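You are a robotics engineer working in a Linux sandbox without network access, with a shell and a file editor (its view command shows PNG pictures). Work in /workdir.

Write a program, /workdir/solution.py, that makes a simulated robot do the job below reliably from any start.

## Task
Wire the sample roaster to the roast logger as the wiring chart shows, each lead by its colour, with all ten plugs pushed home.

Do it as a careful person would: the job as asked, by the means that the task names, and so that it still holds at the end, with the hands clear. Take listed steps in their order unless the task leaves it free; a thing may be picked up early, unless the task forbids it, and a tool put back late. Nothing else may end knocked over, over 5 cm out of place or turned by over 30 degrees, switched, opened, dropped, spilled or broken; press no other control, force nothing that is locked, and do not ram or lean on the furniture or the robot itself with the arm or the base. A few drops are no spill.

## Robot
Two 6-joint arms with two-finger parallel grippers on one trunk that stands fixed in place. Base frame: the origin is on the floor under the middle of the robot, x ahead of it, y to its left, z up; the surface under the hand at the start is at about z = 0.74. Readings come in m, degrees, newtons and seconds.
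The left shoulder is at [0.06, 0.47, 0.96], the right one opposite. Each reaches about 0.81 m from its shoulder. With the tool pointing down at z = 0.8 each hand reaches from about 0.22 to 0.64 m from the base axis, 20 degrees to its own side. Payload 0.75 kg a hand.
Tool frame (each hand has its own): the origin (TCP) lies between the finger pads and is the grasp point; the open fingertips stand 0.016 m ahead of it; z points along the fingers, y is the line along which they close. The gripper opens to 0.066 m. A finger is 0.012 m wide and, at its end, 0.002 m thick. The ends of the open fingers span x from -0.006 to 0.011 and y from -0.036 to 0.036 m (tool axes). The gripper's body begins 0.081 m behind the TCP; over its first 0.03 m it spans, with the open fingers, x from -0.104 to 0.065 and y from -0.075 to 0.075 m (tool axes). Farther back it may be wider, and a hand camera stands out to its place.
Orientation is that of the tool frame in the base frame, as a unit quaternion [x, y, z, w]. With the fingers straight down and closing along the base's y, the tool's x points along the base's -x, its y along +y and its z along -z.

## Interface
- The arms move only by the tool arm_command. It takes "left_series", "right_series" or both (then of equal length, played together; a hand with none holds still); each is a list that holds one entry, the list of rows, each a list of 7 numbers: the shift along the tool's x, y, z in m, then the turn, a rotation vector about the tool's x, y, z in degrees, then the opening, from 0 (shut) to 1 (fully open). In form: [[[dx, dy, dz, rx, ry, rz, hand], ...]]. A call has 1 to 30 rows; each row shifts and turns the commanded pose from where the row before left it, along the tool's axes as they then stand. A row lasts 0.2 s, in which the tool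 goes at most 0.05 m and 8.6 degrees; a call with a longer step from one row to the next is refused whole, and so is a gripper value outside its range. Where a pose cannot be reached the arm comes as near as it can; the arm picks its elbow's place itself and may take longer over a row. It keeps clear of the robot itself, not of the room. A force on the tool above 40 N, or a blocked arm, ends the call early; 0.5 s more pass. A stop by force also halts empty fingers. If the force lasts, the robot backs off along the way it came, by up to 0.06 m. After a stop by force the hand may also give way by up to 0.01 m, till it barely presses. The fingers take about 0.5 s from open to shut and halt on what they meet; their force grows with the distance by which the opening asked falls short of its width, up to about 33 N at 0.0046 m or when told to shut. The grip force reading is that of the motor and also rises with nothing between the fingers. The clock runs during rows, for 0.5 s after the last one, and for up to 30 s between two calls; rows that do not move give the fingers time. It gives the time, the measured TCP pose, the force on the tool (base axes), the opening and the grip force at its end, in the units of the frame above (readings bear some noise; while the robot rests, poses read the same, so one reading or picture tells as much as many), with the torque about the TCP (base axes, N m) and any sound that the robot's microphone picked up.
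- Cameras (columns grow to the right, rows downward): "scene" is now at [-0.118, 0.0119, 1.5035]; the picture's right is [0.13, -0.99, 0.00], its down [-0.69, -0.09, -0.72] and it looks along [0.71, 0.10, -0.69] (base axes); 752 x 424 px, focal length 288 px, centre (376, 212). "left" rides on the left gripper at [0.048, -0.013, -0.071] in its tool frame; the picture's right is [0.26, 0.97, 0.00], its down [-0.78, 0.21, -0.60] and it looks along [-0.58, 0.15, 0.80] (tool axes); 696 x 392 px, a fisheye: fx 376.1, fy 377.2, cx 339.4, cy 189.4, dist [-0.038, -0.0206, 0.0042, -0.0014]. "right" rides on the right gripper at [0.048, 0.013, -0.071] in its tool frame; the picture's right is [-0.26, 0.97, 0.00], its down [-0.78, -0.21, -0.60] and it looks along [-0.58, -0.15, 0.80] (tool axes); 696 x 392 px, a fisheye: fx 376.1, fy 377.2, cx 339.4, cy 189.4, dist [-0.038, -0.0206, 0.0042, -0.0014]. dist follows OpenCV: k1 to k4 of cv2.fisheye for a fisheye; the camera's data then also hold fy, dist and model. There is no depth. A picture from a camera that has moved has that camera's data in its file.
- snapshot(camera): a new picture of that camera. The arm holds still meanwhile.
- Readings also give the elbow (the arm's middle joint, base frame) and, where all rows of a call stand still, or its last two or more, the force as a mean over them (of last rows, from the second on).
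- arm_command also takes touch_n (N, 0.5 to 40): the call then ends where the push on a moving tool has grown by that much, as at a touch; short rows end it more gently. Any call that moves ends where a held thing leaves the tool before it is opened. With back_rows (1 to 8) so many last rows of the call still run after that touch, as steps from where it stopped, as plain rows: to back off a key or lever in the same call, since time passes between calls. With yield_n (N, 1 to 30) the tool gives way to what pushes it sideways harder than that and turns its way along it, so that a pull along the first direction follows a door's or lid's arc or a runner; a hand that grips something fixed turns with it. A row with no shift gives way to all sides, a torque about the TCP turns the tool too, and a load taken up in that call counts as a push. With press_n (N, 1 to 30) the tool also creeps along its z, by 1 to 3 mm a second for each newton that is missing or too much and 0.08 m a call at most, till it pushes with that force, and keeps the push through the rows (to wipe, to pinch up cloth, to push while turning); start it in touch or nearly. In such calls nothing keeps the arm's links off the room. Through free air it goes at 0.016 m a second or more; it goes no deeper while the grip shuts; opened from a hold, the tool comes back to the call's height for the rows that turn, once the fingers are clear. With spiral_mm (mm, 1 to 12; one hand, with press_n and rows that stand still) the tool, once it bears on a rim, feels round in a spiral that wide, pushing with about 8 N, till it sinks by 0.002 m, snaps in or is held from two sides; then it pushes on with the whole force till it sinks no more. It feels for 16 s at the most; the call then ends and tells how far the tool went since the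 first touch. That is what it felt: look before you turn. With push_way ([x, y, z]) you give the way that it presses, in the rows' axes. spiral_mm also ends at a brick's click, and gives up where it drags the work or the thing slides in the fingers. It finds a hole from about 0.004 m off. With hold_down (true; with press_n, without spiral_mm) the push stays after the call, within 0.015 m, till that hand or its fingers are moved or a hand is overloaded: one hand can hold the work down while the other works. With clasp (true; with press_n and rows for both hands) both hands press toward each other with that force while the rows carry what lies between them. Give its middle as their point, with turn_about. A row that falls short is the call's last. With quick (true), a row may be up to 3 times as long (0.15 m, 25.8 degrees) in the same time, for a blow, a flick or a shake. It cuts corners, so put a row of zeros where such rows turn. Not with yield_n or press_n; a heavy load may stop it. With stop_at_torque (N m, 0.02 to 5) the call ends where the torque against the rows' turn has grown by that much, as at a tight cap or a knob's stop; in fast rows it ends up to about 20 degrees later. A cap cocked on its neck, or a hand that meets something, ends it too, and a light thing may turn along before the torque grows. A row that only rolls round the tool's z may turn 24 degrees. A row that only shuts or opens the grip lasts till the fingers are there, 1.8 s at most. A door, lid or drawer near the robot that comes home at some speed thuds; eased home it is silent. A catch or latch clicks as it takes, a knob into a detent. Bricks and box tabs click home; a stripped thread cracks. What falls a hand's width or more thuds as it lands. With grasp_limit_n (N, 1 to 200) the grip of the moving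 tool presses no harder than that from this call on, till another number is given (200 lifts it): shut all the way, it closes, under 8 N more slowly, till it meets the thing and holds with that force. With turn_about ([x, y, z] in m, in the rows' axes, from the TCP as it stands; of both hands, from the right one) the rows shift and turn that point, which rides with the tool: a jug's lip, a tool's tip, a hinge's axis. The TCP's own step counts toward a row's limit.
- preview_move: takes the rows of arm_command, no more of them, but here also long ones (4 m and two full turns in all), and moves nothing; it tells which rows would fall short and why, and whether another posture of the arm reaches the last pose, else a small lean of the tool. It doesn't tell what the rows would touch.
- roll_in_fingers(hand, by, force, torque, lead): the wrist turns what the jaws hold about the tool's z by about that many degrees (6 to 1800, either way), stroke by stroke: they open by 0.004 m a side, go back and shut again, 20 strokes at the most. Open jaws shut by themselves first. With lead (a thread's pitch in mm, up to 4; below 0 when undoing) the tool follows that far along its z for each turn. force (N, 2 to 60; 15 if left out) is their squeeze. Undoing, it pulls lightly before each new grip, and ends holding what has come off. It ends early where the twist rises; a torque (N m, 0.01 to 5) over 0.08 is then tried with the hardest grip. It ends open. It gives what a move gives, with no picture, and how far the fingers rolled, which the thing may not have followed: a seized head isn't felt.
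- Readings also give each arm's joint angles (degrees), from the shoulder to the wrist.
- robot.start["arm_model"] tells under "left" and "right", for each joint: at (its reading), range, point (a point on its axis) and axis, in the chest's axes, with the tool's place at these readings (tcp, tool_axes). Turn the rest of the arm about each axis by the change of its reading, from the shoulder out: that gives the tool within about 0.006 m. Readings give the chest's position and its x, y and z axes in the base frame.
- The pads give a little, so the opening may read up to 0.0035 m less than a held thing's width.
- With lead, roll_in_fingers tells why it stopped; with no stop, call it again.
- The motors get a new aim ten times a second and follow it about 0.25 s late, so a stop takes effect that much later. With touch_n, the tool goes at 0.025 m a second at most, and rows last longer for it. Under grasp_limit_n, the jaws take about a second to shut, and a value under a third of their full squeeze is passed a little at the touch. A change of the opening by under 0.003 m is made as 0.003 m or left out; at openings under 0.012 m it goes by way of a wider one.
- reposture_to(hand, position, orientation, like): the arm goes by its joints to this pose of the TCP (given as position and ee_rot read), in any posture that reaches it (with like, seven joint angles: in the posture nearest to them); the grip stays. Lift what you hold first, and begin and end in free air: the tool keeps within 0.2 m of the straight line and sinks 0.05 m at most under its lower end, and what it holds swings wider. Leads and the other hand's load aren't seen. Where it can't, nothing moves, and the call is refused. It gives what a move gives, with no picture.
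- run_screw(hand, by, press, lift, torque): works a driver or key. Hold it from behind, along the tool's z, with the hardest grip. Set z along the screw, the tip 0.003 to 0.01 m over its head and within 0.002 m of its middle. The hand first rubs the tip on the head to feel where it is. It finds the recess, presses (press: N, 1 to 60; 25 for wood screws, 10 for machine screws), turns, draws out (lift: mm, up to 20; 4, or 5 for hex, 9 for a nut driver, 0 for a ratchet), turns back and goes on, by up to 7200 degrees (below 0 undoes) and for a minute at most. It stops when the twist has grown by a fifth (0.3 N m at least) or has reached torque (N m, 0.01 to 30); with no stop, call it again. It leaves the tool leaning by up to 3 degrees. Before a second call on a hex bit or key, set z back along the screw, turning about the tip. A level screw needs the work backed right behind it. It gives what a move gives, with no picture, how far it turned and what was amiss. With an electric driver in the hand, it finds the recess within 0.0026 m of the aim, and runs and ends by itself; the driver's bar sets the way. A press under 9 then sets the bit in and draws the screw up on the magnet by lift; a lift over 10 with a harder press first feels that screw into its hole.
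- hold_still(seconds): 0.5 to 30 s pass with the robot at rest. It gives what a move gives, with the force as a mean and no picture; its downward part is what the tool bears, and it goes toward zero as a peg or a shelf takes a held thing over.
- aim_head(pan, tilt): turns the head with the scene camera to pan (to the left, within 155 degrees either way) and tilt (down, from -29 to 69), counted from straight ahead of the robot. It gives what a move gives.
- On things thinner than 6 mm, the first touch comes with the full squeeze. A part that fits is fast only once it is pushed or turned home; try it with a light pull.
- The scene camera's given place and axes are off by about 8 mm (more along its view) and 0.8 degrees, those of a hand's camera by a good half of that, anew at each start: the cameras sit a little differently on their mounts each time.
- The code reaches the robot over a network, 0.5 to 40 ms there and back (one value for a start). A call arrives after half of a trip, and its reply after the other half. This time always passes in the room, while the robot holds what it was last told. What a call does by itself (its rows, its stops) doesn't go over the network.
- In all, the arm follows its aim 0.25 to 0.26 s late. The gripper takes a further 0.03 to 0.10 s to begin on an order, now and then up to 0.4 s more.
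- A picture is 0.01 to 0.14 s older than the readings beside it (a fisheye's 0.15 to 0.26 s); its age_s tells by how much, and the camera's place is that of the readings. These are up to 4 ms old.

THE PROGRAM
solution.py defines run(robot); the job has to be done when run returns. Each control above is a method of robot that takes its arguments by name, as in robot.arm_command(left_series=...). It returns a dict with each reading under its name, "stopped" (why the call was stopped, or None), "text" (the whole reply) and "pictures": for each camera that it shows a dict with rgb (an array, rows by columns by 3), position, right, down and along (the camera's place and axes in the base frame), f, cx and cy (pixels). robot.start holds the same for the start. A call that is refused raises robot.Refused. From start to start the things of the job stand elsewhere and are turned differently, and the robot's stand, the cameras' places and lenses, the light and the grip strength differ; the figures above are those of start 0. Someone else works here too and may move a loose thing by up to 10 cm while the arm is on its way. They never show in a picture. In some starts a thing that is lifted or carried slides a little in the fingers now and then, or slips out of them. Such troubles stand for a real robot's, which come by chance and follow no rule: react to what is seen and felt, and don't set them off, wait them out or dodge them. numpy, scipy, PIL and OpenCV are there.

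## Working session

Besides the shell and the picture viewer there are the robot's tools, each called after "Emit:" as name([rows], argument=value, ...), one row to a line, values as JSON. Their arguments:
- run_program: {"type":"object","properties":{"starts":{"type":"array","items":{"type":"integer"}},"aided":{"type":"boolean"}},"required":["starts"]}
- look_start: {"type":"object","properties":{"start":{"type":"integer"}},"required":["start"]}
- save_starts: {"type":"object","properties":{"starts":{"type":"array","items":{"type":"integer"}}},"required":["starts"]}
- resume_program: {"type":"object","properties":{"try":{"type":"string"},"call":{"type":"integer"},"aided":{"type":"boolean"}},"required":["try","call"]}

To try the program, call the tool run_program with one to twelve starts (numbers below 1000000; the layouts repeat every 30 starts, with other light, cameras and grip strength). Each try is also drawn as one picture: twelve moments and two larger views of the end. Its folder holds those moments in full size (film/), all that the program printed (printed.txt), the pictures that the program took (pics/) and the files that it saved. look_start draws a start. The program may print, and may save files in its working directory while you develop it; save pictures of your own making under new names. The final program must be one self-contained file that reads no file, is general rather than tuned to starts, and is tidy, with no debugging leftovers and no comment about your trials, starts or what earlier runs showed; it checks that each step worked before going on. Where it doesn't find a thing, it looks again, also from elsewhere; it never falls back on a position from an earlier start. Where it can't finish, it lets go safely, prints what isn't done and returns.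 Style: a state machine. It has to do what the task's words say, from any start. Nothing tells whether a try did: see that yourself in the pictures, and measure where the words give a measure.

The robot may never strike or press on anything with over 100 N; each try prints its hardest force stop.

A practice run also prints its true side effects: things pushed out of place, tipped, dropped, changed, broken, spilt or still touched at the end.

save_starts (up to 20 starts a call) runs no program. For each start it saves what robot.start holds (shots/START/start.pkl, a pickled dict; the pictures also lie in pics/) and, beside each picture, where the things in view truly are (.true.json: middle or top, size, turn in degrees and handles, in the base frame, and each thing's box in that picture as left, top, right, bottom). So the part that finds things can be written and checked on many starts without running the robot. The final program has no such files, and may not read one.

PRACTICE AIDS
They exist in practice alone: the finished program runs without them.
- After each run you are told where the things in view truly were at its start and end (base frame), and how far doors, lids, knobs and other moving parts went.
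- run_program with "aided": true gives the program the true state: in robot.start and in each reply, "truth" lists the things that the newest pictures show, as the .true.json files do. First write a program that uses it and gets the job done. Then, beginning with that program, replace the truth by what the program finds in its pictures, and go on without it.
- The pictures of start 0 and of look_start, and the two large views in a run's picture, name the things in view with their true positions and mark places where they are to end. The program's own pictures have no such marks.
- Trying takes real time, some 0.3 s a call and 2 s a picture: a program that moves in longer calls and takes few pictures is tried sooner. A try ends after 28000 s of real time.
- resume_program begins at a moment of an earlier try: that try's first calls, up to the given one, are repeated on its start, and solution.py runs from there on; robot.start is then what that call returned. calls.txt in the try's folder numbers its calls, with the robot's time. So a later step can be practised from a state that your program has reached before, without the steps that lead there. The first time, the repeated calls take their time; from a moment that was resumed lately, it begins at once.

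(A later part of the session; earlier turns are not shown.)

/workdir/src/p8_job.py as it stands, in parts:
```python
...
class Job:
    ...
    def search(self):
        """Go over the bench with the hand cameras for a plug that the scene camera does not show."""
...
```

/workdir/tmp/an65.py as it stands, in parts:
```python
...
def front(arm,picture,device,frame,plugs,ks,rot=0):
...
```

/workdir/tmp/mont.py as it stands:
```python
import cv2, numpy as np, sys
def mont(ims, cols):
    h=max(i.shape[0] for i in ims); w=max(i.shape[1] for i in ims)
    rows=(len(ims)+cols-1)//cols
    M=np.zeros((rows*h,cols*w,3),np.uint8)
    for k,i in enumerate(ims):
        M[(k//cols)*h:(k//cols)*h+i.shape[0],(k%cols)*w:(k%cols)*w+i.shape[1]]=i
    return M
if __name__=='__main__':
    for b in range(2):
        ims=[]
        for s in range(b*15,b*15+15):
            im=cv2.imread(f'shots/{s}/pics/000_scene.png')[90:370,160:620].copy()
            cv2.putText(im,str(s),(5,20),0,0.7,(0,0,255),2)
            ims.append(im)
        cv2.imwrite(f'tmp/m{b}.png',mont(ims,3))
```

```bash
cd /workdir && cat tmp/view.py tmp/lib.py tmp/seat.py; grep -n "" runs/036_start86/notes.txt | sed -n '1,400p' | cut -c1-200 | awk 'NR>150' | head -170
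```

```text
import sys,pickle,cv2,numpy as np
sys.path.insert(0,'/workdir/tmp')
from mont import mont
L=pickle.load(open(sys.argv[1]+'/log.pkl','rb'))['log']
idx=[int(i) for i in sys.argv[2].split(',')]
crop=[int(v) for v in sys.argv[3].split(',')] if len(sys.argv)>3 else None
sc=float(sys.argv[4]) if len(sys.argv)>4 else 1
cols=int(sys.argv[5]) if len(sys.argv)>5 else 2
ims=[]
for i in idx:
    im=L[i]['pic']['rgb'][...,::-1]
    if L[i]['cam']!='scene': im=im[::-1,::-1]
    if crop: im=im[crop[1]:crop[3],crop[0]:crop[2]]
    im=cv2.resize(np.ascontiguousarray(im),None,fx=sc,fy=sc,interpolation=cv2.INTER_CUBIC)
    cv2.putText(im,str(i),(5,20),0,0.7,(0,0,255),2); ims.append(im)
cv2.imwrite('/workdir/tmp/a.png',mont(ims,cols))
import sys,pickle,glob,os
sys.path.insert(0,'/workdir/tmp')
for _f in sorted(glob.glob('/workdir/src/p*.py')): exec(open(_f).read())
from mont import mont
from plot import plot
np.set_printoptions(suppress=True, linewidth=170, precision=2)
def load(run): return pickle.load(open(f'/workdir/runs/{run}/log.pkl','rb'))
def bgr(x): return np.ascontiguousarray(np.clip(x,0,255).astype(np.uint8)[...,::-1]) if x.ndim==3 else cv2.cvtColor(np.clip(x,0,255).astype(np.uint8),cv2.COLOR_GRAY2BGR)
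def save(im,n='a'): cv2.imwrite(f'/workdir/tmp/{n}.png',im)
S14=[1,3,5,8,10,13,16,19,22,24,27,29]
CALS={}; exec(open('/workdir/tmp/dev.py').read())
class Fake:
    def __init__(s,D): s.start=D['start']
def draw(im,p,eye,bodies,sc,col=(0,0,255),sp=4):
    for b in bodies:
        P,N=outline(p,eye,b,sp)
        for u in p.project(eye,P):
            cv2.circle(im,tuple(np.round(((u+.5)*sc-.5)*16).astype(int).tolist()),12,col,-1,cv2.LINE_AA,4)
def big(p,sc,gamma=1): return cv2.resize(bgr(255*(p.rgb/255)**gamma),None,fx=sc,fy=sc,interpolation=cv2.INTER_CUBIC)
def around(im,u,sc,w,h,flip=True):
    c=cv2.getRectSubPix(im,(int(w*sc),int(h*sc)),(float(int(u[0]*sc)),float(int(u[1]*sc))))
    return np.ascontiguousarray(c[::-1,::-1]) if flip else c
import json
def pic(path):
    d=json.load(open(path.replace('.png','.json'))); d['rgb']=cv2.imread(path)[...,::-1]; return Picture(d)
def arms(run):
    D=load(run); A,F,E=pickle.load(open(f'/workdir/runs/{run}/cal.pkl','rb')); out={}
    for name,side in (('roaster','left'),('logger','right')):
        a=Arm(Fake(D),side); a.zero=A[name][0]; a.mount=Pose(*A[name][1:]); out[side]=a
    def at(i):
        l=D['log'][i]; a=out.get(l['cam'])
        if a: a.read(l['read'])
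        return a,Picture(l['pic'])
    return D,at,{k:Pose(*v) for k,v in F.items()},Pose(*E)
def replay(run):
    """at(i) -> arm, picture, room, log entry as they were at picture i"""
    D,at0,F,E=arms(run)
    def at(i):
        a,p=at0(i); l=D['log'][i]; P=lambda v:None if v is None else Pose(*v)
        room=Room({k:P(v) for k,v in l['frames'].items()},[End(*e) for e in l['ends']])
        if a: a.held=P(l['held']); a.light=mklight(l['grey'])
        l['guess']=P(l['plug']); return a,p,room,l
    return D,at,E

def mklight(g):
    if g is None: return None
    L=Light.__new__(Light); L.grey,L.ceiling=g if isinstance(g,tuple) else (g,(250 if g.max()>80 else 98)/g.max()); return L
import sys,re,collections
for r in sys.argv[1:]:
    D=collections.defaultdict(str); key=None
    for l in open(f'/workdir/runs/{r}/notes.txt'):
        m=re.match(r'\d+ (\w+) the (\w+) plug for socket \d of the (\w+)',l)
        if m:
            key=m[2][0]+m[3][0].upper()
            if m[1]=='release': D[key]+=' |'
        m=re.search(r'sight_seated \[ *([-\d.]+)',l)
        if m: D[key]+=' %.1f'%(-float(m[1])-14)
    print(r); [print('  ',k,v) for k,v in D.items()]
151:379 set_down the white plug for socket 1 of the logger
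152:     choose_spot [ 380. -190.  747.] [  0.   0. -50.] #63
153:     creep 11: (-1.9 0.5 -0.2) (-0.0 -0.4 -0.2) (0.7 -0.5 -0.4) #63
154:395 survey the white plug for socket 1 of the logger
155:    -> the white plug for socket 1 of the logger [ 368.  -250.3  747. ] [  0.   0. -95.]
156:397 locate the white plug for socket 1 of the logger
157:     seek_plug [ 368.6 -249.8  746.7] [ -0.9   1.8 -97.8] #65 0.96
158:    grip right False 32 0 0.025 0.0 0.0 0
159:399 grasp the white plug for socket 1 of the logger
160:     sight_plug [ 368.7 -250.1  746.3] [ -0.7   1.9 -97.2] #66 1.00
161:     creep 9: (-1.6 -0.5 -1.3) (-0.4 -1.0 -1.0) (2.5 -1.1 0.1) #66
162:     close_on 0.0128 [0.9 0.7 8.3] [179.9 -32.1 180. ] #66
163:     sight_held [-0.9 -0.4 12. ] [-179.4  -31.1  179.1] #67 0.64 0.65 0.60 0.40 0.66 0.68
164:414 carry the white plug for socket 1 of the logger
165:     sight_held [-0.6 -0.2 11.3] [-179.5  -31.6  179.8] #68 0.99
166:416 line_up the white plug for socket 1 of the logger
167:     creep 11: (-18.0 -0.9 -0.8) (-14.9 -0.3 0.2) (-14.6 -0.0 -0.5) #68
168:     sight_held [-0.3 -0.  10.8] [-179.8  -31.8  179.8] #69 1.00
169:     sight_front [ 533.4 -120.   782.2] #69 1.00
170:430 insert the white plug for socket 1 of the logger
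171:     creep 13: (-8.4 0.1 0.3) (-6.3 1.8 0.1) (-4.4 0.9 0.9) (-2.7 -0.8 0.4) (-1.4 0.5 -0.8) (-0.0 -0.0 -1.1) (1.1 -0.1 -0.1) (1.9 0.5 0.1) (2.0 0.5 0.0) (2.0 0.6 0.1) #69
172:      TEXT 448 ['heard: snap']
173:     press 6: (3.9 0.3 0.3 14N) (7.0 0.4 0.5 17N) (9.1 0.3 0.4 29N) (9.6 0.3 0.3 28N) (14.2 0.1 0.5 30N) (14.5 0.2 0.2 17N) q [ 49.  51.  68. -27.  30.  77.] #69
174:449 release the white plug for socket 1 of the logger
175:452 check the white plug for socket 1 of the logger
176:     sight_front [ 533.1 -119.9  782.6] #70 0.71
177:     sight_seated [-13.7  -0.4  -0. ] [16.5  0.5  1.4] #70 0.97 0.99 0.38
178:454 survey the white plug for socket 1 of the logger
179:    -> the yellow plug for socket 2 of the logger [ 414.  -152.3  747. ] [  0.   0. -85.]
180:456 locate the yellow plug for socket 2 of the logger
181:     seek_plug [ 413.7 -149.8  747.2] [ -0.2   0.8 -87.3] #72 1.00 1.00 0.49 0.49 0.49 0.49
182:    grip right False 32 0 0.025 0.0 0.0 0
183:458 grasp the yellow plug for socket 2 of the logger
184:     sight_plug [ 414.9 -150.   746.5] [  0.9   2.5 -88.5] #73 0.99 0.98
185:     creep 10: (-1.3 -1.0 -0.1) (-0.8 -0.7 -0.4) (0.4 0.4 -0.0) #73
186:     close_on 0.0132 [ 1.  -1.  10.1] [ 179.8  -31.8 -180. ] #73
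187:     sight_held [-1.  -0.1 12.4] [ 179.4  -32.7 -179.8] #74 1.00
188:474 carry the yellow plug for socket 2 of the logger
189:     sight_held [-1.4 -0.2 13.2] [ 179.5  -32.1 -180. ] #75 1.00
190:476 line_up the yellow plug for socket 2 of the logger
191:     creep 12: (-16.7 0.2 -0.5) (-14.9 0.4 0.1) (-13.1 1.0 0.2) #75
192:     sight_held [-1.4 -0.3 13.3] [179.9 -31.6 179.7] #76 1.00
193:     sight_front [ 533.5 -119.9  782.4] #76 0.61
194:491 insert the yellow plug for socket 2 of the logger
195:     creep 15: (-5.6 0.5 -0.6) (-4.5 0.3 0.3) (-1.9 1.2 0.5) (-1.7 1.4 0.1) (0.7 -1.5 0.2) (2.4 0.3 -0.3) (3.3 0.2 -0.2) (3.5 0.3 -0.4) (3.8 0.6 -0.6) (3.9 0.6 -0.6) #76
196:      TEXT 510 ['heard: snap']
197:     press 5: (6.0 0.3 -0.1 16N) (9.0 0.4 -0.3 22N) (10.5 0.2 -0.5 31N) (14.7 0.2 -0.4 18N) (14.9 0.0 -0.4 26N) q [ 49.  50.  68. -32.  44.  72.] #76
198:511 release the yellow plug for socket 2 of the logger
199:514 check the yellow plug for socket 2 of the logger
200:     sight_front [ 533.4 -120.   782.8] #77 0.99
201:     sight_seated [-13.7  -0.4  -0.1] [-3.8  0.6 -0.5] #77 1.00 1.00 0.99 1.00 0.58 0.61
202:516 survey the yellow plug for socket 2 of the logger
203:    -> the green plug for socket 3 of the logger [ 522.  -186.2  747. ] [  0.   0. -95.]
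204:518 locate the green plug for socket 3 of the logger
205:     seek_plug [ 522.1 -182.9  747. ] [ -4.2   1.2 -96.4] #79 0.90 0.91 0.31 0.31 0.15 0.15
206:    grip right True 26 30 0.016 0.027 -0.004 0
207:520 grasp the green plug for socket 3 of the logger
208:     sight_plug [ 522.3 -183.1  748. ] [-17.6   1.7 -94.9] #80 0.72 0.72 0.62 0.62 1.00 1.00
209:     creep 8: (-1.1 -0.6 0.4) (-0.0 0.0 0.7) (0.9 0.1 -0.0) #80
210:  TROUBLE the fingers shut on nothing w0.0000 #80
211:532 recover the green plug for socket 3 of the logger
212:535 survey the green plug for socket 3 of the logger
213:    -> the green plug for socket 3 of the logger [ 524.  -198.2  747. ] [  0.   0. -85.]
214:537 locate the green plug for socket 3 of the logger
215:     seek_plug [ 525.3 -194.6  746.5] [  1.5   2.6 -89.3] #82 1.00 0.96 0.38 0.38 0.27 0.27
216:    grip right True 32 -30 0.016 0.027 -0.004 3
217:539 grasp the green plug for socket 3 of the logger
218:     sight_plug [ 524.2 -198.5  746.2] [  0.8  -1.2 -92.4] #83 1.00 1.00
219:     creep 9: (-2.8 -0.2 -0.1) (0.1 -0.3 0.6) (1.7 0.4 1.2) #83
220:  TROUBLE the fingers shut on nothing w0.0000 #83
221:553 recover the green plug for socket 3 of the logger
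222:556 survey the green plug for socket 3 of the logger
223:    -> the green plug for socket 3 of the logger [ 522.  -204.2  747. ] [  0.   0. -85.]
224:558 locate the green plug for socket 3 of the logger
225:     seek_plug [ 523.5 -200.9  746.5] [  0.3   2.8 -87.6] #85 0.96 0.96 0.36 0.36 0.31 0.31
226:    grip right True 32 30 0.016 0.045 0.0 0
227:560 grasp the green plug for socket 3 of the logger
228:     sight_plug [ 523.4 -200.1  746.6] [ -1.5   3.1 -87.2] #86 0.97 0.94
229:     creep 7: (-3.3 -0.5 0.5) (-2.6 0.2 0.8) (0.7 -0.6 1.1) #86
230:  TROUBLE the fingers shut on nothing w0.0000 #86
231:571 recover the green plug for socket 3 of the logger
232:574 survey the green plug for socket 3 of the logger
233:    -> the green plug for socket 3 of the logger [ 522.  -204.2  747. ] [  0.   0. -85.]
234:576 locate the green plug for socket 3 of the logger
235:     seek_plug [ 523.9 -200.2  746.5] [  0.9   3.  -88.5] #88 0.98 0.98 0.33 0.33 0.30 0.30
236:    grip right True 32 -30 0.016 0.027 -0.004 3
237:578 grasp the green plug for socket 3 of the logger
238:     sight_plug [ 523.3 -204.9  746.1] [  0.5  -1.  -92.1] #89 1.00 1.00
239:  TROUBLE the right arm has no way there w0.0160 #89
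240:581 recover the green plug for socket 3 of the logger
241:584 survey the green plug for socket 3 of the logger
242:    -> the green plug for socket 3 of the logger [ 522.  -204.2  747. ] [  0.   0. -85.]
243:586 locate the green plug for socket 3 of the logger
244:     seek_plug [ 523.7 -201.2  746.4] [  0.4   3.  -87.9] #91 1.00 0.98 0.33 0.33 0.30 0.30
245:    grip right True 32 30 0.016 0.045 0.0 0
246:588 grasp the green plug for socket 3 of the logger
247:     sight_plug [ 524.9 -199.4  746.5] [  0.1   3.1 -88.2] #92 0.97 0.97
248:     creep 7: (-1.7 -1.8 0.3) (-0.5 -1.1 -1.3) (0.0 -0.7 -1.1) #92
249:  TROUBLE the fingers shut on nothing w0.0000 #92
250:599 recover the green plug for socket 3 of the logger
251:602 survey the green plug for socket 3 of the logger
252:    -> the red plug for socket 4 of the logger [ 468.  -180.2  747. ] [   0.    0. -105.]
253:604 locate the red plug for socket 4 of the logger
254:     seek_plug [ 468.3 -177.6  746.5] [   1.9    2.7 -102.6] #94 1.00 1.00 0.26 0.26 0.26 0.26
255:    grip right False 20 6 0.025 0.0 0.0 0
256:606 grasp the red plug for socket 4 of the logger
257:     sight_plug [ 468.7 -179.4  744.7] [   0.5    3.1 -103.5] #95 1.00 1.00
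258:     creep 11: (-1.7 0.6 -0.3) (0.1 -0.0 -0.4) (0.3 0.2 -0.5) #95
259:     close_on 0.0130 [ 1.2  0.4 11. ] [173.9 -19.8 179.8] #95
260:     sight_held [ 0.  -0.1 11.8] [ 178.7  -18.8 -179.1] #96 1.00
261:623 carry the red plug for socket 4 of the logger
262:     sight_held [-0.2 -0.2 12.1] [ 178.9  -18.6 -178.9] #97 1.00
263:625 line_up the red plug for socket 4 of the logger
264:     creep 12: (-16.2 0.7 -0.2) (-15.1 1.4 -0.6) (-13.6 0.6 -0.5) #97
265:     sight_held [-0.1 -0.2 12.1] [ 179.3  -18.4 -179.4] #98 0.99
266:     sight_front [ 533.1 -119.9  782.3] #98 0.86
267:640 insert the red plug for socket 4 of the logger
268:     creep 13: (-6.6 -0.1 -0.3) (-5.7 0.2 0.3) (-4.0 -0.1 -0.1) (-3.1 -0.2 0.2) (-0.9 0.7 0.2) (0.1 -0.1 0.2) (1.2 0.1 0.1) (1.8 0.2 -0.3) (2.1 0.1 -0.4) (2.3 0.3 -0.5) #98
269:      TEXT 657 ['heard: snap']
270:     press 5: (3.4 0.2 -0.1 17N) (6.1 -0.2 -0.0 27N) (6.6 -0.2 -0.1 27N) (11.0 -0.0 -0.2 26N) (11.1 -0.0 -0.4 39N) q [ 37.  41.  81. -14.  42.  49.] #98
271:658 release the red plug for socket 4 of the logger
272:661 check the red plug for socket 4 of the logger
273:     sight_front [ 533.4 -119.9  782.7] #99 1.00
274:     sight_seated [-13.7  -0.1  -0.1] [-1.7  0.6 -0.7] #99 0.99 0.96 0.99 0.93 0.53 0.41
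275:663 survey the red plug for socket 4 of the logger
276:    -> the blue plug for socket 5 of the logger [ 344.  -328.2  747. ] [  0.   0. -85.]
277:665 locate the blue plug for socket 5 of the logger
278:     seek_plug [ 343.6 -324.6  746.5] [ -2.5   2.9 -89.5] #101 0.98 0.98 0.44 0.44 0.47 0.47
279:    grip right False 32 0 0.025 0.0 0.0 0
280:667 grasp the blue plug for socket 5 of the logger
281:     sight_plug [ 344.  -325.3  746. ] [ -1.    2.4 -88.7] #102 0.94 0.94
282:     creep 5: (-3.3 -1.8 0.9) (-0.3 -1.4 0.3) (1.8 -1.6 0.4) #102
283:     close_on 0.0128 [0.9 1.4 9. ] [-179.1  -33.1  179.8] #102
284:     sight_held [ 0.3 -0.  11.1] [-179.8  -34.6  179.7] #103 0.99
285:678 carry the blue plug for socket 5 of the logger
286:     sight_held [-0.1 -0.2 11.9] [-179.5  -33.7  179.8] #104 1.00
287:680 line_up the blue plug for socket 5 of the logger
288:     creep 12: (-18.1 -0.1 0.3) (-16.2 -0.0 0.0) (-14.1 1.3 1.1) #104
289:     sight_held [-0.2 -0.2 12. ] [-179.4  -32.9  179.5] #105 1.00
290:     sight_front [ 533.4 -120.   782.5] #105 0.71
291:695 insert the blue plug for socket 5 of the logger
292:     creep 15: (-4.8 -0.3 0.1) (-3.6 0.5 -0.5) (-3.0 1.1 -0.7) (-0.8 0.6 0.0) (-0.1 -0.1 -0.4) (1.5 0.1 -0.5) (2.1 0.2 -0.5) (2.8 0.5 -0.4) (3.1 0.3 -0.3) (3.6 0.2 -0.5) #105
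293:      TEXT 714 ['heard: snap']
294:     press 5: (5.1 0.3 -0.2 12N) (6.3 0.1 -0.4 23N) (7.3 -0.0 -0.6 26N) (11.1 -0.1 -0.6 25N) (11.2 -0.1 -0.6 31N) q [ 39.  36.  97. -47.  34.  76.] #105
295:715 release the blue plug for socket 5 of the logger
296:718 check the blue plug for socket 5 of the logger
297:     sight_front [ 533.2 -119.9  782.3] #106 1.00
298:     sight_seated [-13.   -0.1  -0.3] [-9.6  0.8 -1. ] #106 0.81 0.86 0.82 0.77 0.42 0.50
299:720 survey the blue plug for socket 5 of the logger
300:    -> the green plug for socket 3 of the logger [ 524.  -208.2  747. ] [  0.   0. -75.]
301:722 locate the green plug for socket 3 of the logger
302:     seek_plug None #108 0.15 0.16 0.14 0.58 0.15 0.22
303:     seek_plug [ 523.5 -206.4  746.6] [  2.3   0.9 -85.2] #109 0.97 0.95 0.34 0.52 0.20 0.52
304:    grip right True 38 30 0.016 0.045 0.0 0
305:726 grasp the green plug for socket 3 of the logger
306:     sight_plug [ 523.7 -203.8  746.5] [ -1.    2.1 -84.4] #110 0.93 0.96
307:     creep 6: (-5.8 2.7 0.1) (-5.6 2.8 -0.2) (-3.9 3.3 0.0) #110
308:  TROUBLE the fingers shut on nothing w0.0000 #110
309:736 recover the green plug for socket 3 of the logger
310:739 survey the green plug for socket 3 of the logger
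311:    -> the green plug for socket 3 of the logger [ 522.  -208.2  747. ] [  0.   0. -85.]
312:741 locate the green plug for socket 3 of the logger
313:     seek_plug [ 524.1 -207.1  746.7] [  3.2   0.2 -85.2] #112 0.80 0.80 0.79 0.79 0.79 0.79
314:    grip right True 38 30 0.016 0.045 0.0 0
315:743 grasp the green plug for socket 3 of the logger
316:     sight_plug [ 523.9 -203.6  746.6] [  0.1   1.7 -84.4] #113 0.92 1.00
317:     creep 9: (-0.6 -0.3 -0.0) (0.0 -0.6 -0.4) (0.8 0.1 -1.3) #113
318:     close_on 0.0020 [-34.   -0.3  41.3] [ 149.5  -37.8 -179.5] #113
319:     sight_plug None #114 0.31 0.29 0.37 0.38 0.33 0.31
320:759 set_down the green plug for socket 3 of the logger
```

```bash
cd /workdir && python3 tmp/view.py runs/036_start86 79,80,83,86,92,110 0,0,696,392 1 2
```

```text
(no output)
```

View /workdir/tmp/a.png

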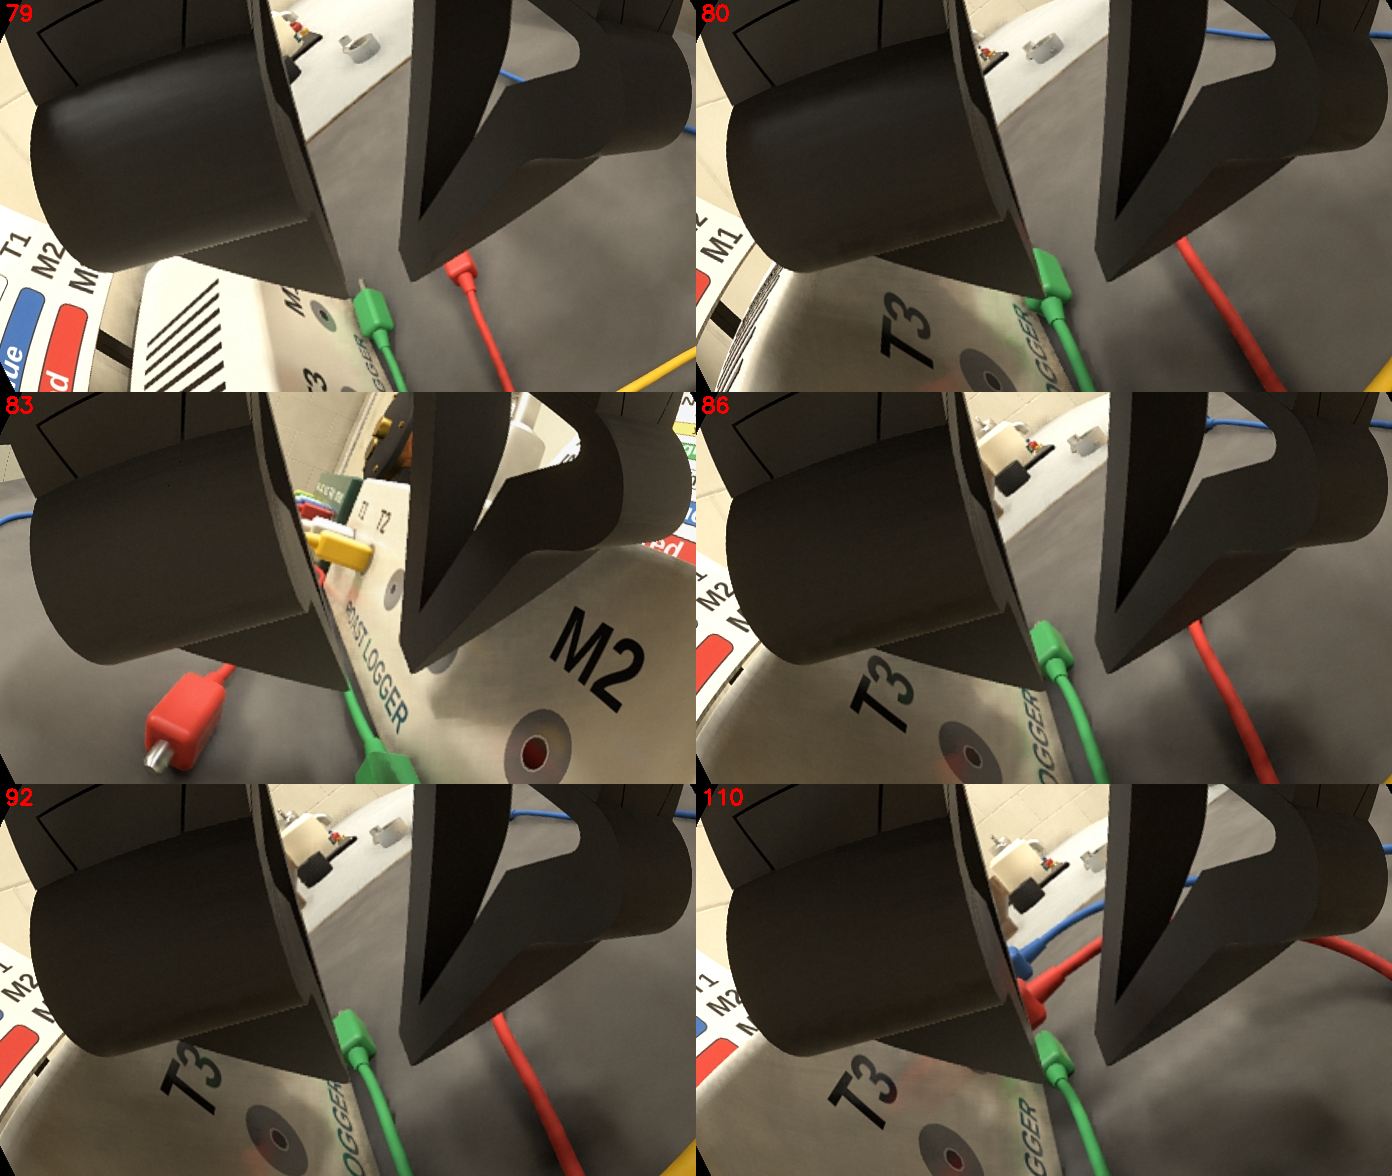

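```bash
cd /workdir && for r in runs/02[6-9]* runs/03*; do f=$r/notes.txt; [ -f $f ] || continue; grep -B1 -A6 "grip.* 0.016" $f | grep -E "seek_plug|grip|TROUBLE|close_on" | cut -c1-110 | sed "s|^|$(basename $r) |"; done | head -120; ls runs | wc -l; ls runs | tail -50 | tr '\n' ' '
```

```text
029_start48      seek_plug [533.2 245.9 746.4] [-1.6  3.1 84.9] #7 0.98 1.00 0.00 0.81 0.98 1.00
029_start48     grip left True 32 -24 0.016 0.026000000000000002 0
029_start48   TROUBLE the fingers shut on nothing
030_start48      seek_plug [532.9 246.8 746.4] [-0.7  0.3 87. ] #28 1.00 0.99 0.86 0.86 0.57 0.57
030_start48     grip left True 26 30 0.016 0.027 0.0 3
030_start48      close_on 0.0042 [27.2  0.5 -0.6] [-150.    26.3    0.1] #29
031_start48      seek_plug [532.4 248.9 746.4] [-1.9 -2.3 90.2] #28 0.86 0.88 0.25 0.29 0.18 0.33
031_start48     grip left True 26 24 0.016 0.027 0.004 3
031_start48   TROUBLE the fingers shut on nothing w0.0015 #29
031_start48      seek_plug [530.1 247.2 746.4] [-1.3 -2.8 86.6] #31 0.91 0.91 0.91 0.91 0.08 0.31
031_start48     grip left True 26 30 0.016 0.027 0.0 3
031_start48      close_on 0.0042 [27.2 -1.   1.8] [-149.6   26.     0.1] #32
031_start48      seek_plug [ 523.5 -240.6  746.4] [  0.1   2.6 -69.2] #63 1.00 1.00 0.44 0.44 0.33 0.33
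031_start48     grip right True 32 12 0.016 0.027 0.0 0
031_start48      close_on 0.0024 [-24.4  -4.2  31.4] [ 166.3  -31.9 -179.4] #64
031_start71      seek_plug [518.9  86.3 746.7] [0.4 2.  1.5] #148 0.93 0.49 0.39 0.40 0.17 0.11
031_start71     grip right True 32 30 0.016 0.027 0.0 0
031_start71   TROUBLE the fingers shut on nothing w0.0000 #149
032_start83      seek_plug [505.8 100.1 746.6] [ 1.1  2.3 29.4] #124 0.85 0.59 0.49 0.50 0.33 0.33
032_start83     grip right True 32 18 0.016 0.027 0.0 0
032_start83      close_on 0.0021 [-21.   -0.1  27.2] [162.1 -32.3 179.9] #125
035_start71      seek_plug [419.9 341.4 747. ] [ 0.1  1.3 92.2] #55 1.00 1.00 0.22 0.24 0.20 0.17
035_start71     grip left True 32 0 0.016 0.027 0.0 0
035_start71   TROUBLE the fingers shut on nothing w0.0000 #56
035_start71      seek_plug [420.8 341.8 746.9] [ 0.3  1.1 93. ] #58 1.00 1.00 0.28 0.09 0.05 0.09
035_start71     grip left True 32 0 0.016 0.045 0.0 0
035_start71      close_on 0.0017 [-35.    4.8  37.1] [-178.7  -32.  -180. ] #59
035_start71      seek_plug [ 417.8 -163.9  746.8] [  0.4   0.5 -92.7] #79 0.87 0.87 0.46 0.46 0.20 0.20
035_start71     grip right True 32 0 0.016 0.027 0.0 0
035_start71      close_on 0.0043 [-22.3  -1.   24.4] [179.9 -31.6 179.8] #80
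035_start79      seek_plug [ 474.5 -350.4  746.7] [ -1.1   1.8 -80.3] #60 0.94 0.55 0.76 0.58 0.00 0.06
035_start79     grip right True 32 0 0.016 0.027 0.0 0
035_start79      close_on 0.0048 [-22.6  -0.9  22.9] [ 179.6  -32.1 -179.7] #61
035_start80      seek_plug [ 411.1 -282.8  746.3] [  0.5   2.5 -85. ] #77 1.00 1.00 1.00 1.00 0.00 0.38
035_start80     grip right True 32 0 0.016 0.027 0.0 0
035_start80      close_on 0.0022 [-22.9   0.   24.6] [ 179.6  -31.9 -179.8] #78
036_start86      seek_plug [ 503.  -249.4  746.7] [ -0.2  -1.6 -94.1] #61 0.90 0.50 0.30 0.41 0.33 0.41
036_start86     grip right True 32 -12 0.016 0.027 0.0 3
036_start86      close_on 0.0047 [24.8  0.7 -3.1] [168.   32.1  -0. ] #62
036_start86      seek_plug [ 522.1 -182.9  747. ] [ -4.2   1.2 -96.4] #79 0.90 0.91 0.31 0.31 0.15 0.15
036_start86     grip right True 26 30 0.016 0.027 -0.004 0
036_start86   TROUBLE the fingers shut on nothing w0.0000 #80
036_start86      seek_plug [ 525.3 -194.6  746.5] [  1.5   2.6 -89.3] #82 1.00 0.96 0.38 0.38 0.27 0.27
036_start86     grip right True 32 -30 0.016 0.027 -0.004 3
036_start86   TROUBLE the fingers shut on nothing w0.0000 #83
036_start86      seek_plug [ 523.5 -200.9  746.5] [  0.3   2.8 -87.6] #85 0.96 0.96 0.36 0.36 0.31 0.31
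036_start86     grip right True 32 30 0.016 0.045 0.0 0
036_start86   TROUBLE the fingers shut on nothing w0.0000 #86
036_start86      seek_plug [ 523.9 -200.2  746.5] [  0.9   3.  -88.5] #88 0.98 0.98 0.33 0.33 0.30 0.30
036_start86     grip right True 32 -30 0.016 0.027 -0.004 3
036_start86   TROUBLE the right arm has no way there w0.0160 #89
036_start86      seek_plug [ 523.7 -201.2  746.4] [  0.4   3.  -87.9] #91 1.00 0.98 0.33 0.33 0.30 0.30
036_start86     grip right True 32 30 0.016 0.045 0.0 0
036_start86   TROUBLE the fingers shut on nothing w0.0000 #92
036_start86      seek_plug [ 523.5 -206.4  746.6] [  2.3   0.9 -85.2] #109 0.97 0.95 0.34 0.52 0.20 0.52
036_start86     grip right True 38 30 0.016 0.045 0.0 0
036_start86   TROUBLE the fingers shut on nothing w0.0000 #110
036_start86      seek_plug [ 524.1 -207.1  746.7] [  3.2   0.2 -85.2] #112 0.80 0.80 0.79 0.79 0.79 0.79
036_start86     grip right True 38 30 0.016 0.045 0.0 0
036_start86      close_on 0.0020 [-34.   -0.3  41.3] [ 149.5  -37.8 -179.5] #113
99
026_start61 027_start61 028_start61 029_start42 029_start48 029_start58 029_start62 030_start48 030_start58 030_start64 030_start65 031_start48 031_start66 031_start67 031_start68 031_start69 031_start70 031_start71 031_start73 032_start60 032_start63 032_start70 032_start71 032_start72 032_start74 032_start75 032_start83 033_start60 033_start70 033_start71 033_start74 033_start83 033_start88 034_start74 035_start71 035_start76 035_start77 035_start79 035_start80 035_start81 035_start82 035_start84 036_start102 036_start71 036_start85 036_start86 036_start87 036_start89 036_start91 036_start92 
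```

```bash
cd /workdir && sed -n 132,151p runs/036_start86/notes.txt | cut -c1-170; sed -n 320,400p runs/036_start86/notes.txt | cut -c1-170; python3 tmp/view.py runs/036_start86 57,58,59,61 0,0,696,392 1 2
```

```text
    -> the white plug for socket 1 of the logger [ 502.  -248.2  747. ] [  0.   0. -95.]
344 locate the white plug for socket 1 of the logger
     seek_plug [ 504.  -244.5  746.8] [  0.3   1.7 -92.7] #58 0.98 0.37 0.34 0.34 0.26 0.20
    grip right False 32 18 0.02 0.0 0.0 0
346 grasp the white plug for socket 1 of the logger
     sight_plug [ 504.  -245.2  746.2] [  0.8   3.3 -92.7] #59 0.96
     creep 7: (-5.7 0.5 1.0) (-4.9 1.8 0.4) (-4.3 2.6 -0.0) #59
  TROUBLE the fingers shut on nothing w0.0000 #59
357 recover the white plug for socket 1 of the logger
360 survey the white plug for socket 1 of the logger
    -> the white plug for socket 1 of the logger [ 502.  -248.3  747. ] [  0.   0. -90.]
362 locate the white plug for socket 1 of the logger
     seek_plug [ 503.  -249.4  746.7] [ -0.2  -1.6 -94.1] #61 0.90 0.50 0.30 0.41 0.33 0.41
    grip right True 32 -12 0.016 0.027 0.0 3
364 grasp the white plug for socket 1 of the logger
     sight_plug [ 502.6 -248.7  746.3] [  2.3  -0.9 -94.4] #62 1.00
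     creep 9: (-3.6 -0.8 0.6) (-0.9 -0.8 0.6) (1.0 0.0 0.2) #62
     close_on 0.0047 [24.8  0.7 -3.1] [168.   32.1  -0. ] #62
     sight_plug None #63 0.00 0.00 0.00
379 set_down the white plug for socket 1 of the logger
759 set_down the green plug for socket 3 of the logger
     choose_spot [ 380. -190.  747.] [ 0.  0. 20.] #114
     creep 12: (-2.9 -0.3 -0.1) (-0.5 0.1 0.8) (1.5 0.2 0.6) #114
777 survey the green plug for socket 3 of the logger
    -> the green plug for socket 3 of the logger [ 352.  -154.2  747. ] [ 0.  0. 60.]
779 locate the green plug for socket 3 of the logger
     seek_plug [ 352.2 -156.8  746.5] [-1.2  2.8 58.3] #116 1.00 1.00 0.14 0.14 0.56 0.56
    grip right False 38 0 0.025 0.0 0.0 0
781 grasp the green plug for socket 3 of the logger
     sight_plug [ 352.1 -155.   745.4] [-0.9  2.7 59.1] #117 1.00 0.99
     creep 8: (-3.9 -0.4 -0.7) (-1.2 -1.0 -1.4) (0.5 -0.7 0.2) #117
     close_on 0.0128 [ 1.6  0.8 10.1] [180.  -38.5 179.8] #117
     sight_held [-0.  -0.  11.6] [ 179.6  -39.4 -179.3] #118 0.94
795 carry the green plug for socket 3 of the logger
     sight_held [-0.2 -0.1 12.1] [-179.2  -39.6  178.9] #119 0.88
798 line_up the green plug for socket 3 of the logger
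     creep 11: (-17.4 0.2 -0.6) (-15.6 0.2 0.0) (-13.3 0.5 0.2) #119
     sight_held [-0.5 -0.2 12.6] [-179.3  -38.5  179. ] #120 0.98
     sight_front [ 532.9 -119.6  782.5] #120 0.76
812 insert the green plug for socket 3 of the logger
     creep 14: (-6.0 1.4 -0.4) (-4.9 0.3 -0.1) (-2.3 -0.2 -0.1) (-1.0 1.2 0.5) (0.6 0.6 0.4) (1.6 -0.5 0.5) (3.0 -0.7 -0.6) (4.2 0.2 -0.5) (5.0 -0.0 -0.6) (5.6 0.1 -0.7) 
      TEXT 832 ['heard: snap']
     press 7: (6.0 0.0 -0.6 16N) (7.1 0.0 -0.6 14N) (10.3 -0.2 -0.7 20N) (11.2 -0.1 -0.6 23N) (12.2 0.1 -0.7 30N) (16.2 -0.2 -0.3 21N) (16.4 -0.3 -0.3 33N) q [ 47.  43.  
833 release the green plug for socket 3 of the logger
836 check the green plug for socket 3 of the logger
     sight_front [ 533.3 -119.9  782.7] #121 1.00
     sight_seated [-13.2  -0.6  -0.2] [-4.1  0.8 -0.1] #121 0.84 0.84 0.84 0.84 0.48 0.51
838 survey the green plug for socket 3 of the logger
838 inspect the green plug for socket 3 of the logger
838 survey the green plug for socket 3 of the logger
838 check the red plug for socket 5 of the roaster
     sight_front [531.8 191.4 783. ] #122 0.92
     sight_seated [-13.6   0.5  -0.1] [1.7 0.6 0.2] #122 1.00 1.00 1.00 1.00 0.51 0.51
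841 survey the red plug for socket 5 of the roaster
841 check the blue plug for socket 4 of the roaster
     sight_front [532.4 191.2 782.8] #123 0.98
     sight_seated [-14.7   0.1   0.1] [-1.1 -0.3  0.1] #123 1.00 1.00 1.00 1.00 0.76 0.76
843 push_again the blue plug for socket 4 of the roaster
     creep 8: (-4.1 1.9 -2.8) (-1.7 3.4 -4.0) (0.2 0.7 -1.4) #123
     close_on 0.0128 [-1.1 -0.1 10.7] [ 179.6  -31.7 -179.9] #123
     press 3: (10.4 -0.4 -0.2 9N) (10.5 -0.3 -0.3 15N) (10.8 -0.5 -0.4 30N) q [ 44.  41.  87. -40.  34.  75.] #123
857 release the blue plug for socket 4 of the roaster
860 check the blue plug for socket 4 of the roaster
     sight_front [532.  191.7 783. ] #124 0.95
     sight_seated [-14.7   0.1   0. ] [-0.5 -0.1  0.3] #124 1.00 1.00 1.00 1.00 0.79 0.79
862 survey the blue plug for socket 4 of the roaster
862 check the white plug for socket 3 of the roaster
     sight_front [532.6 191.2 782.8] #125 0.90
     sight_seated [-14.3   0.4   0.1] [-0.5 -0.1  0. ] #125 1.00 1.00 0.57
864 survey the white plug for socket 3 of the roaster
864 check the green plug for socket 2 of the roaster
     sight_front [532.1 191.8 782.7] #126 0.96
     sight_seated [-13.9  -0.2  -0.3] [ 6.1  0.9 -0.2] #126 1.00 1.00 0.99 0.99 0.51 0.51
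866 survey the green plug for socket 2 of the roaster
866 check the yellow plug for socket 1 of the roaster
     sight_front [531.8 191.5 782.3] #127 0.83
     sight_seated [-13.5   0.4   0.1] [17.3 -0.2  0.2] #127 1.00 1.00 1.00 1.00 0.56 0.56
868 survey the yellow plug for socket 1 of the roaster
868 check the white plug for socket 1 of the logger
     sight_front [ 532.6 -119.9  782.4] #128 0.85
     sight_seated [-13.3  -0.2  -0.1] [15.8  0.8  0.9] #128 1.00 1.00 0.31
871 survey the white plug for socket 1 of the logger
871 check the yellow plug for socket 2 of the logger
     sight_front [ 532.9 -119.9  782.6] #129 0.98
     sight_seated [-14.   -0.2  -0.1] [-1.3  0.1 -0.5] #129 1.00 1.00 1.00 1.00 0.80 0.84
873 survey the yellow plug for socket 2 of the logger
873 check the red plug for socket 4 of the logger
     sight_front [ 533.3 -119.8  783.3] #130 0.96
     sight_seated [-14.8  -0.1  -0. ] [12.3  0.6  0.5] #130 1.00 1.00 1.00 1.00 0.94 0.94
875 survey the red plug for socket 4 of the logger
875 check the blue plug for socket 5 of the logger
     sight_front [ 533.2 -119.6  783. ] #131 0.99
     sight_seated [-13.4   0.2  -0.2] [-6.2  0.7 -0.5] #131 0.76 0.96 0.77 0.97 0.44 0.46
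877 survey the blue plug for socket 5 of the logger
877 check the green plug for socket 3 of the logger
     sight_front [ 532.8 -119.5  783.2] #132 0.98
     sight_seated [-13.2  -0.5  -0.2] [-3.4  0.7 -0.2] #132 0.79 0.79 0.78 0.76 0.51 0.49
879 survey the green plug for socket 3 of the logger
879 inspect the green plug for socket 3 of the logger
879 survey the green plug for socket 3 of the logger
879 check the red plug for socket 5 of the roaster
```

View /workdir/tmp/a.png

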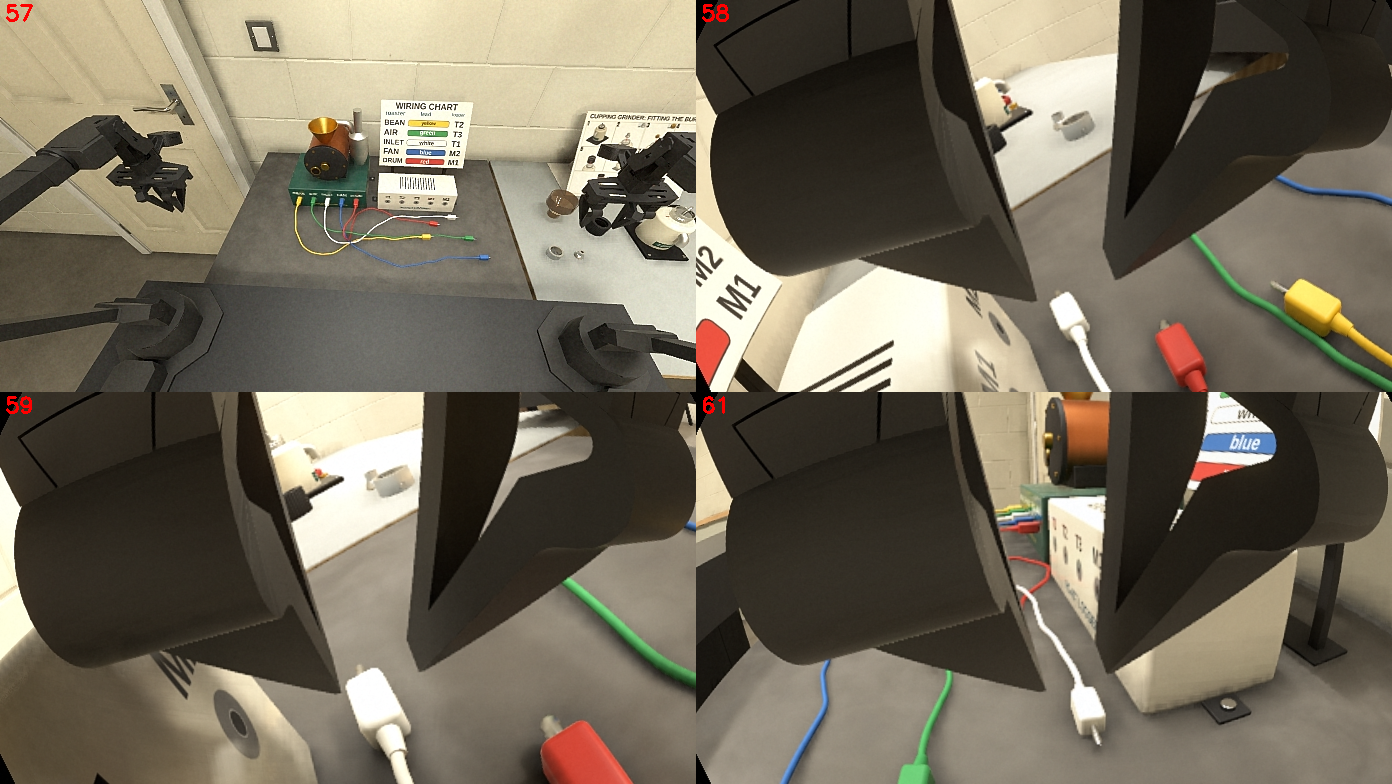

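```bash
cd /workdir && cat > tmp/seat2.py <<'E'
import sys,re,collections,numpy as np
R=collections.defaultdict(list)
for r in sys.argv[1:]:
    first={}; key=None; front=None
    for l in open(f'{r}/notes.txt'):
        m=re.match(r'\d+ (\w+) the (\w+) plug for socket \d of the (\w+)',l)
        if m:
            key=m[2][0]+m[3][0].upper()
            if m[1]=='release': first.pop(key,None)
        m=re.search(r'sight_front \[ *([-\d.]+) +([-\d.]+) +([-\d.]+)',l)
        if m: front=[float(v) for v in m.groups()]
        if 'sight_front None' in l: front=None
        m=re.search(r'sight_seated \[ *([-\d.]+) +([-\d.]+) +([-\d.]+) *\] \[ *([-\d.]+)',l)
        if m and front:
            x,roll=float(m[1]),float(m[4]); v=np.array([-x,-(x+front[0]),roll])
            if key in first: R[key].append((*(v-first[key]),r[5:]))
            else: first[key]=v
for k,v in sorted(R.items(),key=lambda i:i[0][::-1]):
    a=np.array([x[:3] for x in v]); print(k,len(a),'rel %.2f %.2f'%(np.median(a[:,0]),a[:,0].std()),'abs %.2f %.2f'%(np.median(a[:,1]),a[:,1].std()),'roll %.1f'%np.median(abs(a[:,2])), '>0.7: %.2f'%np.mean(a[:,0]>0.7))
    print('     ',' '.join('%s:%.1f/%.1f/%.0f'%(x[3],*x[:3]) for x in v if x[0]>0.7 or abs(x[2])>8))
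E
python3 tmp/seat2.py runs/033* runs/035* runs/036*
```

```text
bL 26 rel 0.10 0.19 abs 0.00 0.26 roll 0.7 >0.7: 0.00
      
gL 26 rel -0.10 0.16 abs 0.10 0.25 roll 0.7 >0.7: 0.00
      
rL 26 rel 0.00 0.32 abs 0.20 0.42 roll 0.6 >0.7: 0.08
      036_start86:1.1/1.2/14 036_start86:1.0/1.2/14
wL 26 rel -0.20 0.32 abs 0.10 0.41 roll 0.6 >0.7: 0.00
      
yL 26 rel -0.05 0.19 abs 0.30 0.33 roll 0.5 >0.7: 0.00
      
bR 26 rel 0.55 0.30 abs -0.20 0.33 roll 0.7 >0.7: 0.38
      033_start71:0.8/-0.3/-1 033_start74:0.8/0.5/2 033_start83:0.8/0.2/1 035_start71:0.8/0.0/-1 035_start77:0.7/-0.1/-1 035_start79:0.8/-0.2/-0 035_start81:0.7/0.1/-0 036_start102:1.0/0.1/-1 036_start86:1.6/0.5/-1 036_start92:0.9/-0.2/0
gR 25 rel 0.40 0.41 abs 0.00 0.48 roll 0.7 >0.7: 0.16
      035_start71:1.8/2.1/8 035_start76:0.8/-0.1/-0 036_start91:1.3/-0.1/-0 036_start92:0.7/0.5/-4
rR 26 rel 0.40 0.25 abs -0.40 0.37 roll 0.4 >0.7: 0.19
      033_start60:1.0/0.3/1 036_start71:0.8/-0.2/-1 036_start89:0.7/-0.2/-0 036_start91:1.1/0.4/2 036_start91:0.8/-0.2/0
wR 25 rel 0.50 0.27 abs -0.20 0.26 roll 0.4 >0.7: 0.24
      035_start80:0.9/0.2/-0 036_start85:0.7/0.2/0 036_start86:0.7/-0.3/1 036_start86:0.8/-0.1/1 036_start91:0.9/-0.4/0 036_start91:0.9/-0.2/0
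yR 26 rel 0.05 0.31 abs 0.10 0.42 roll 0.4 >0.7: 0.08
      033_start71:0.7/0.7/0 033_start71:0.9/0.5/0
```

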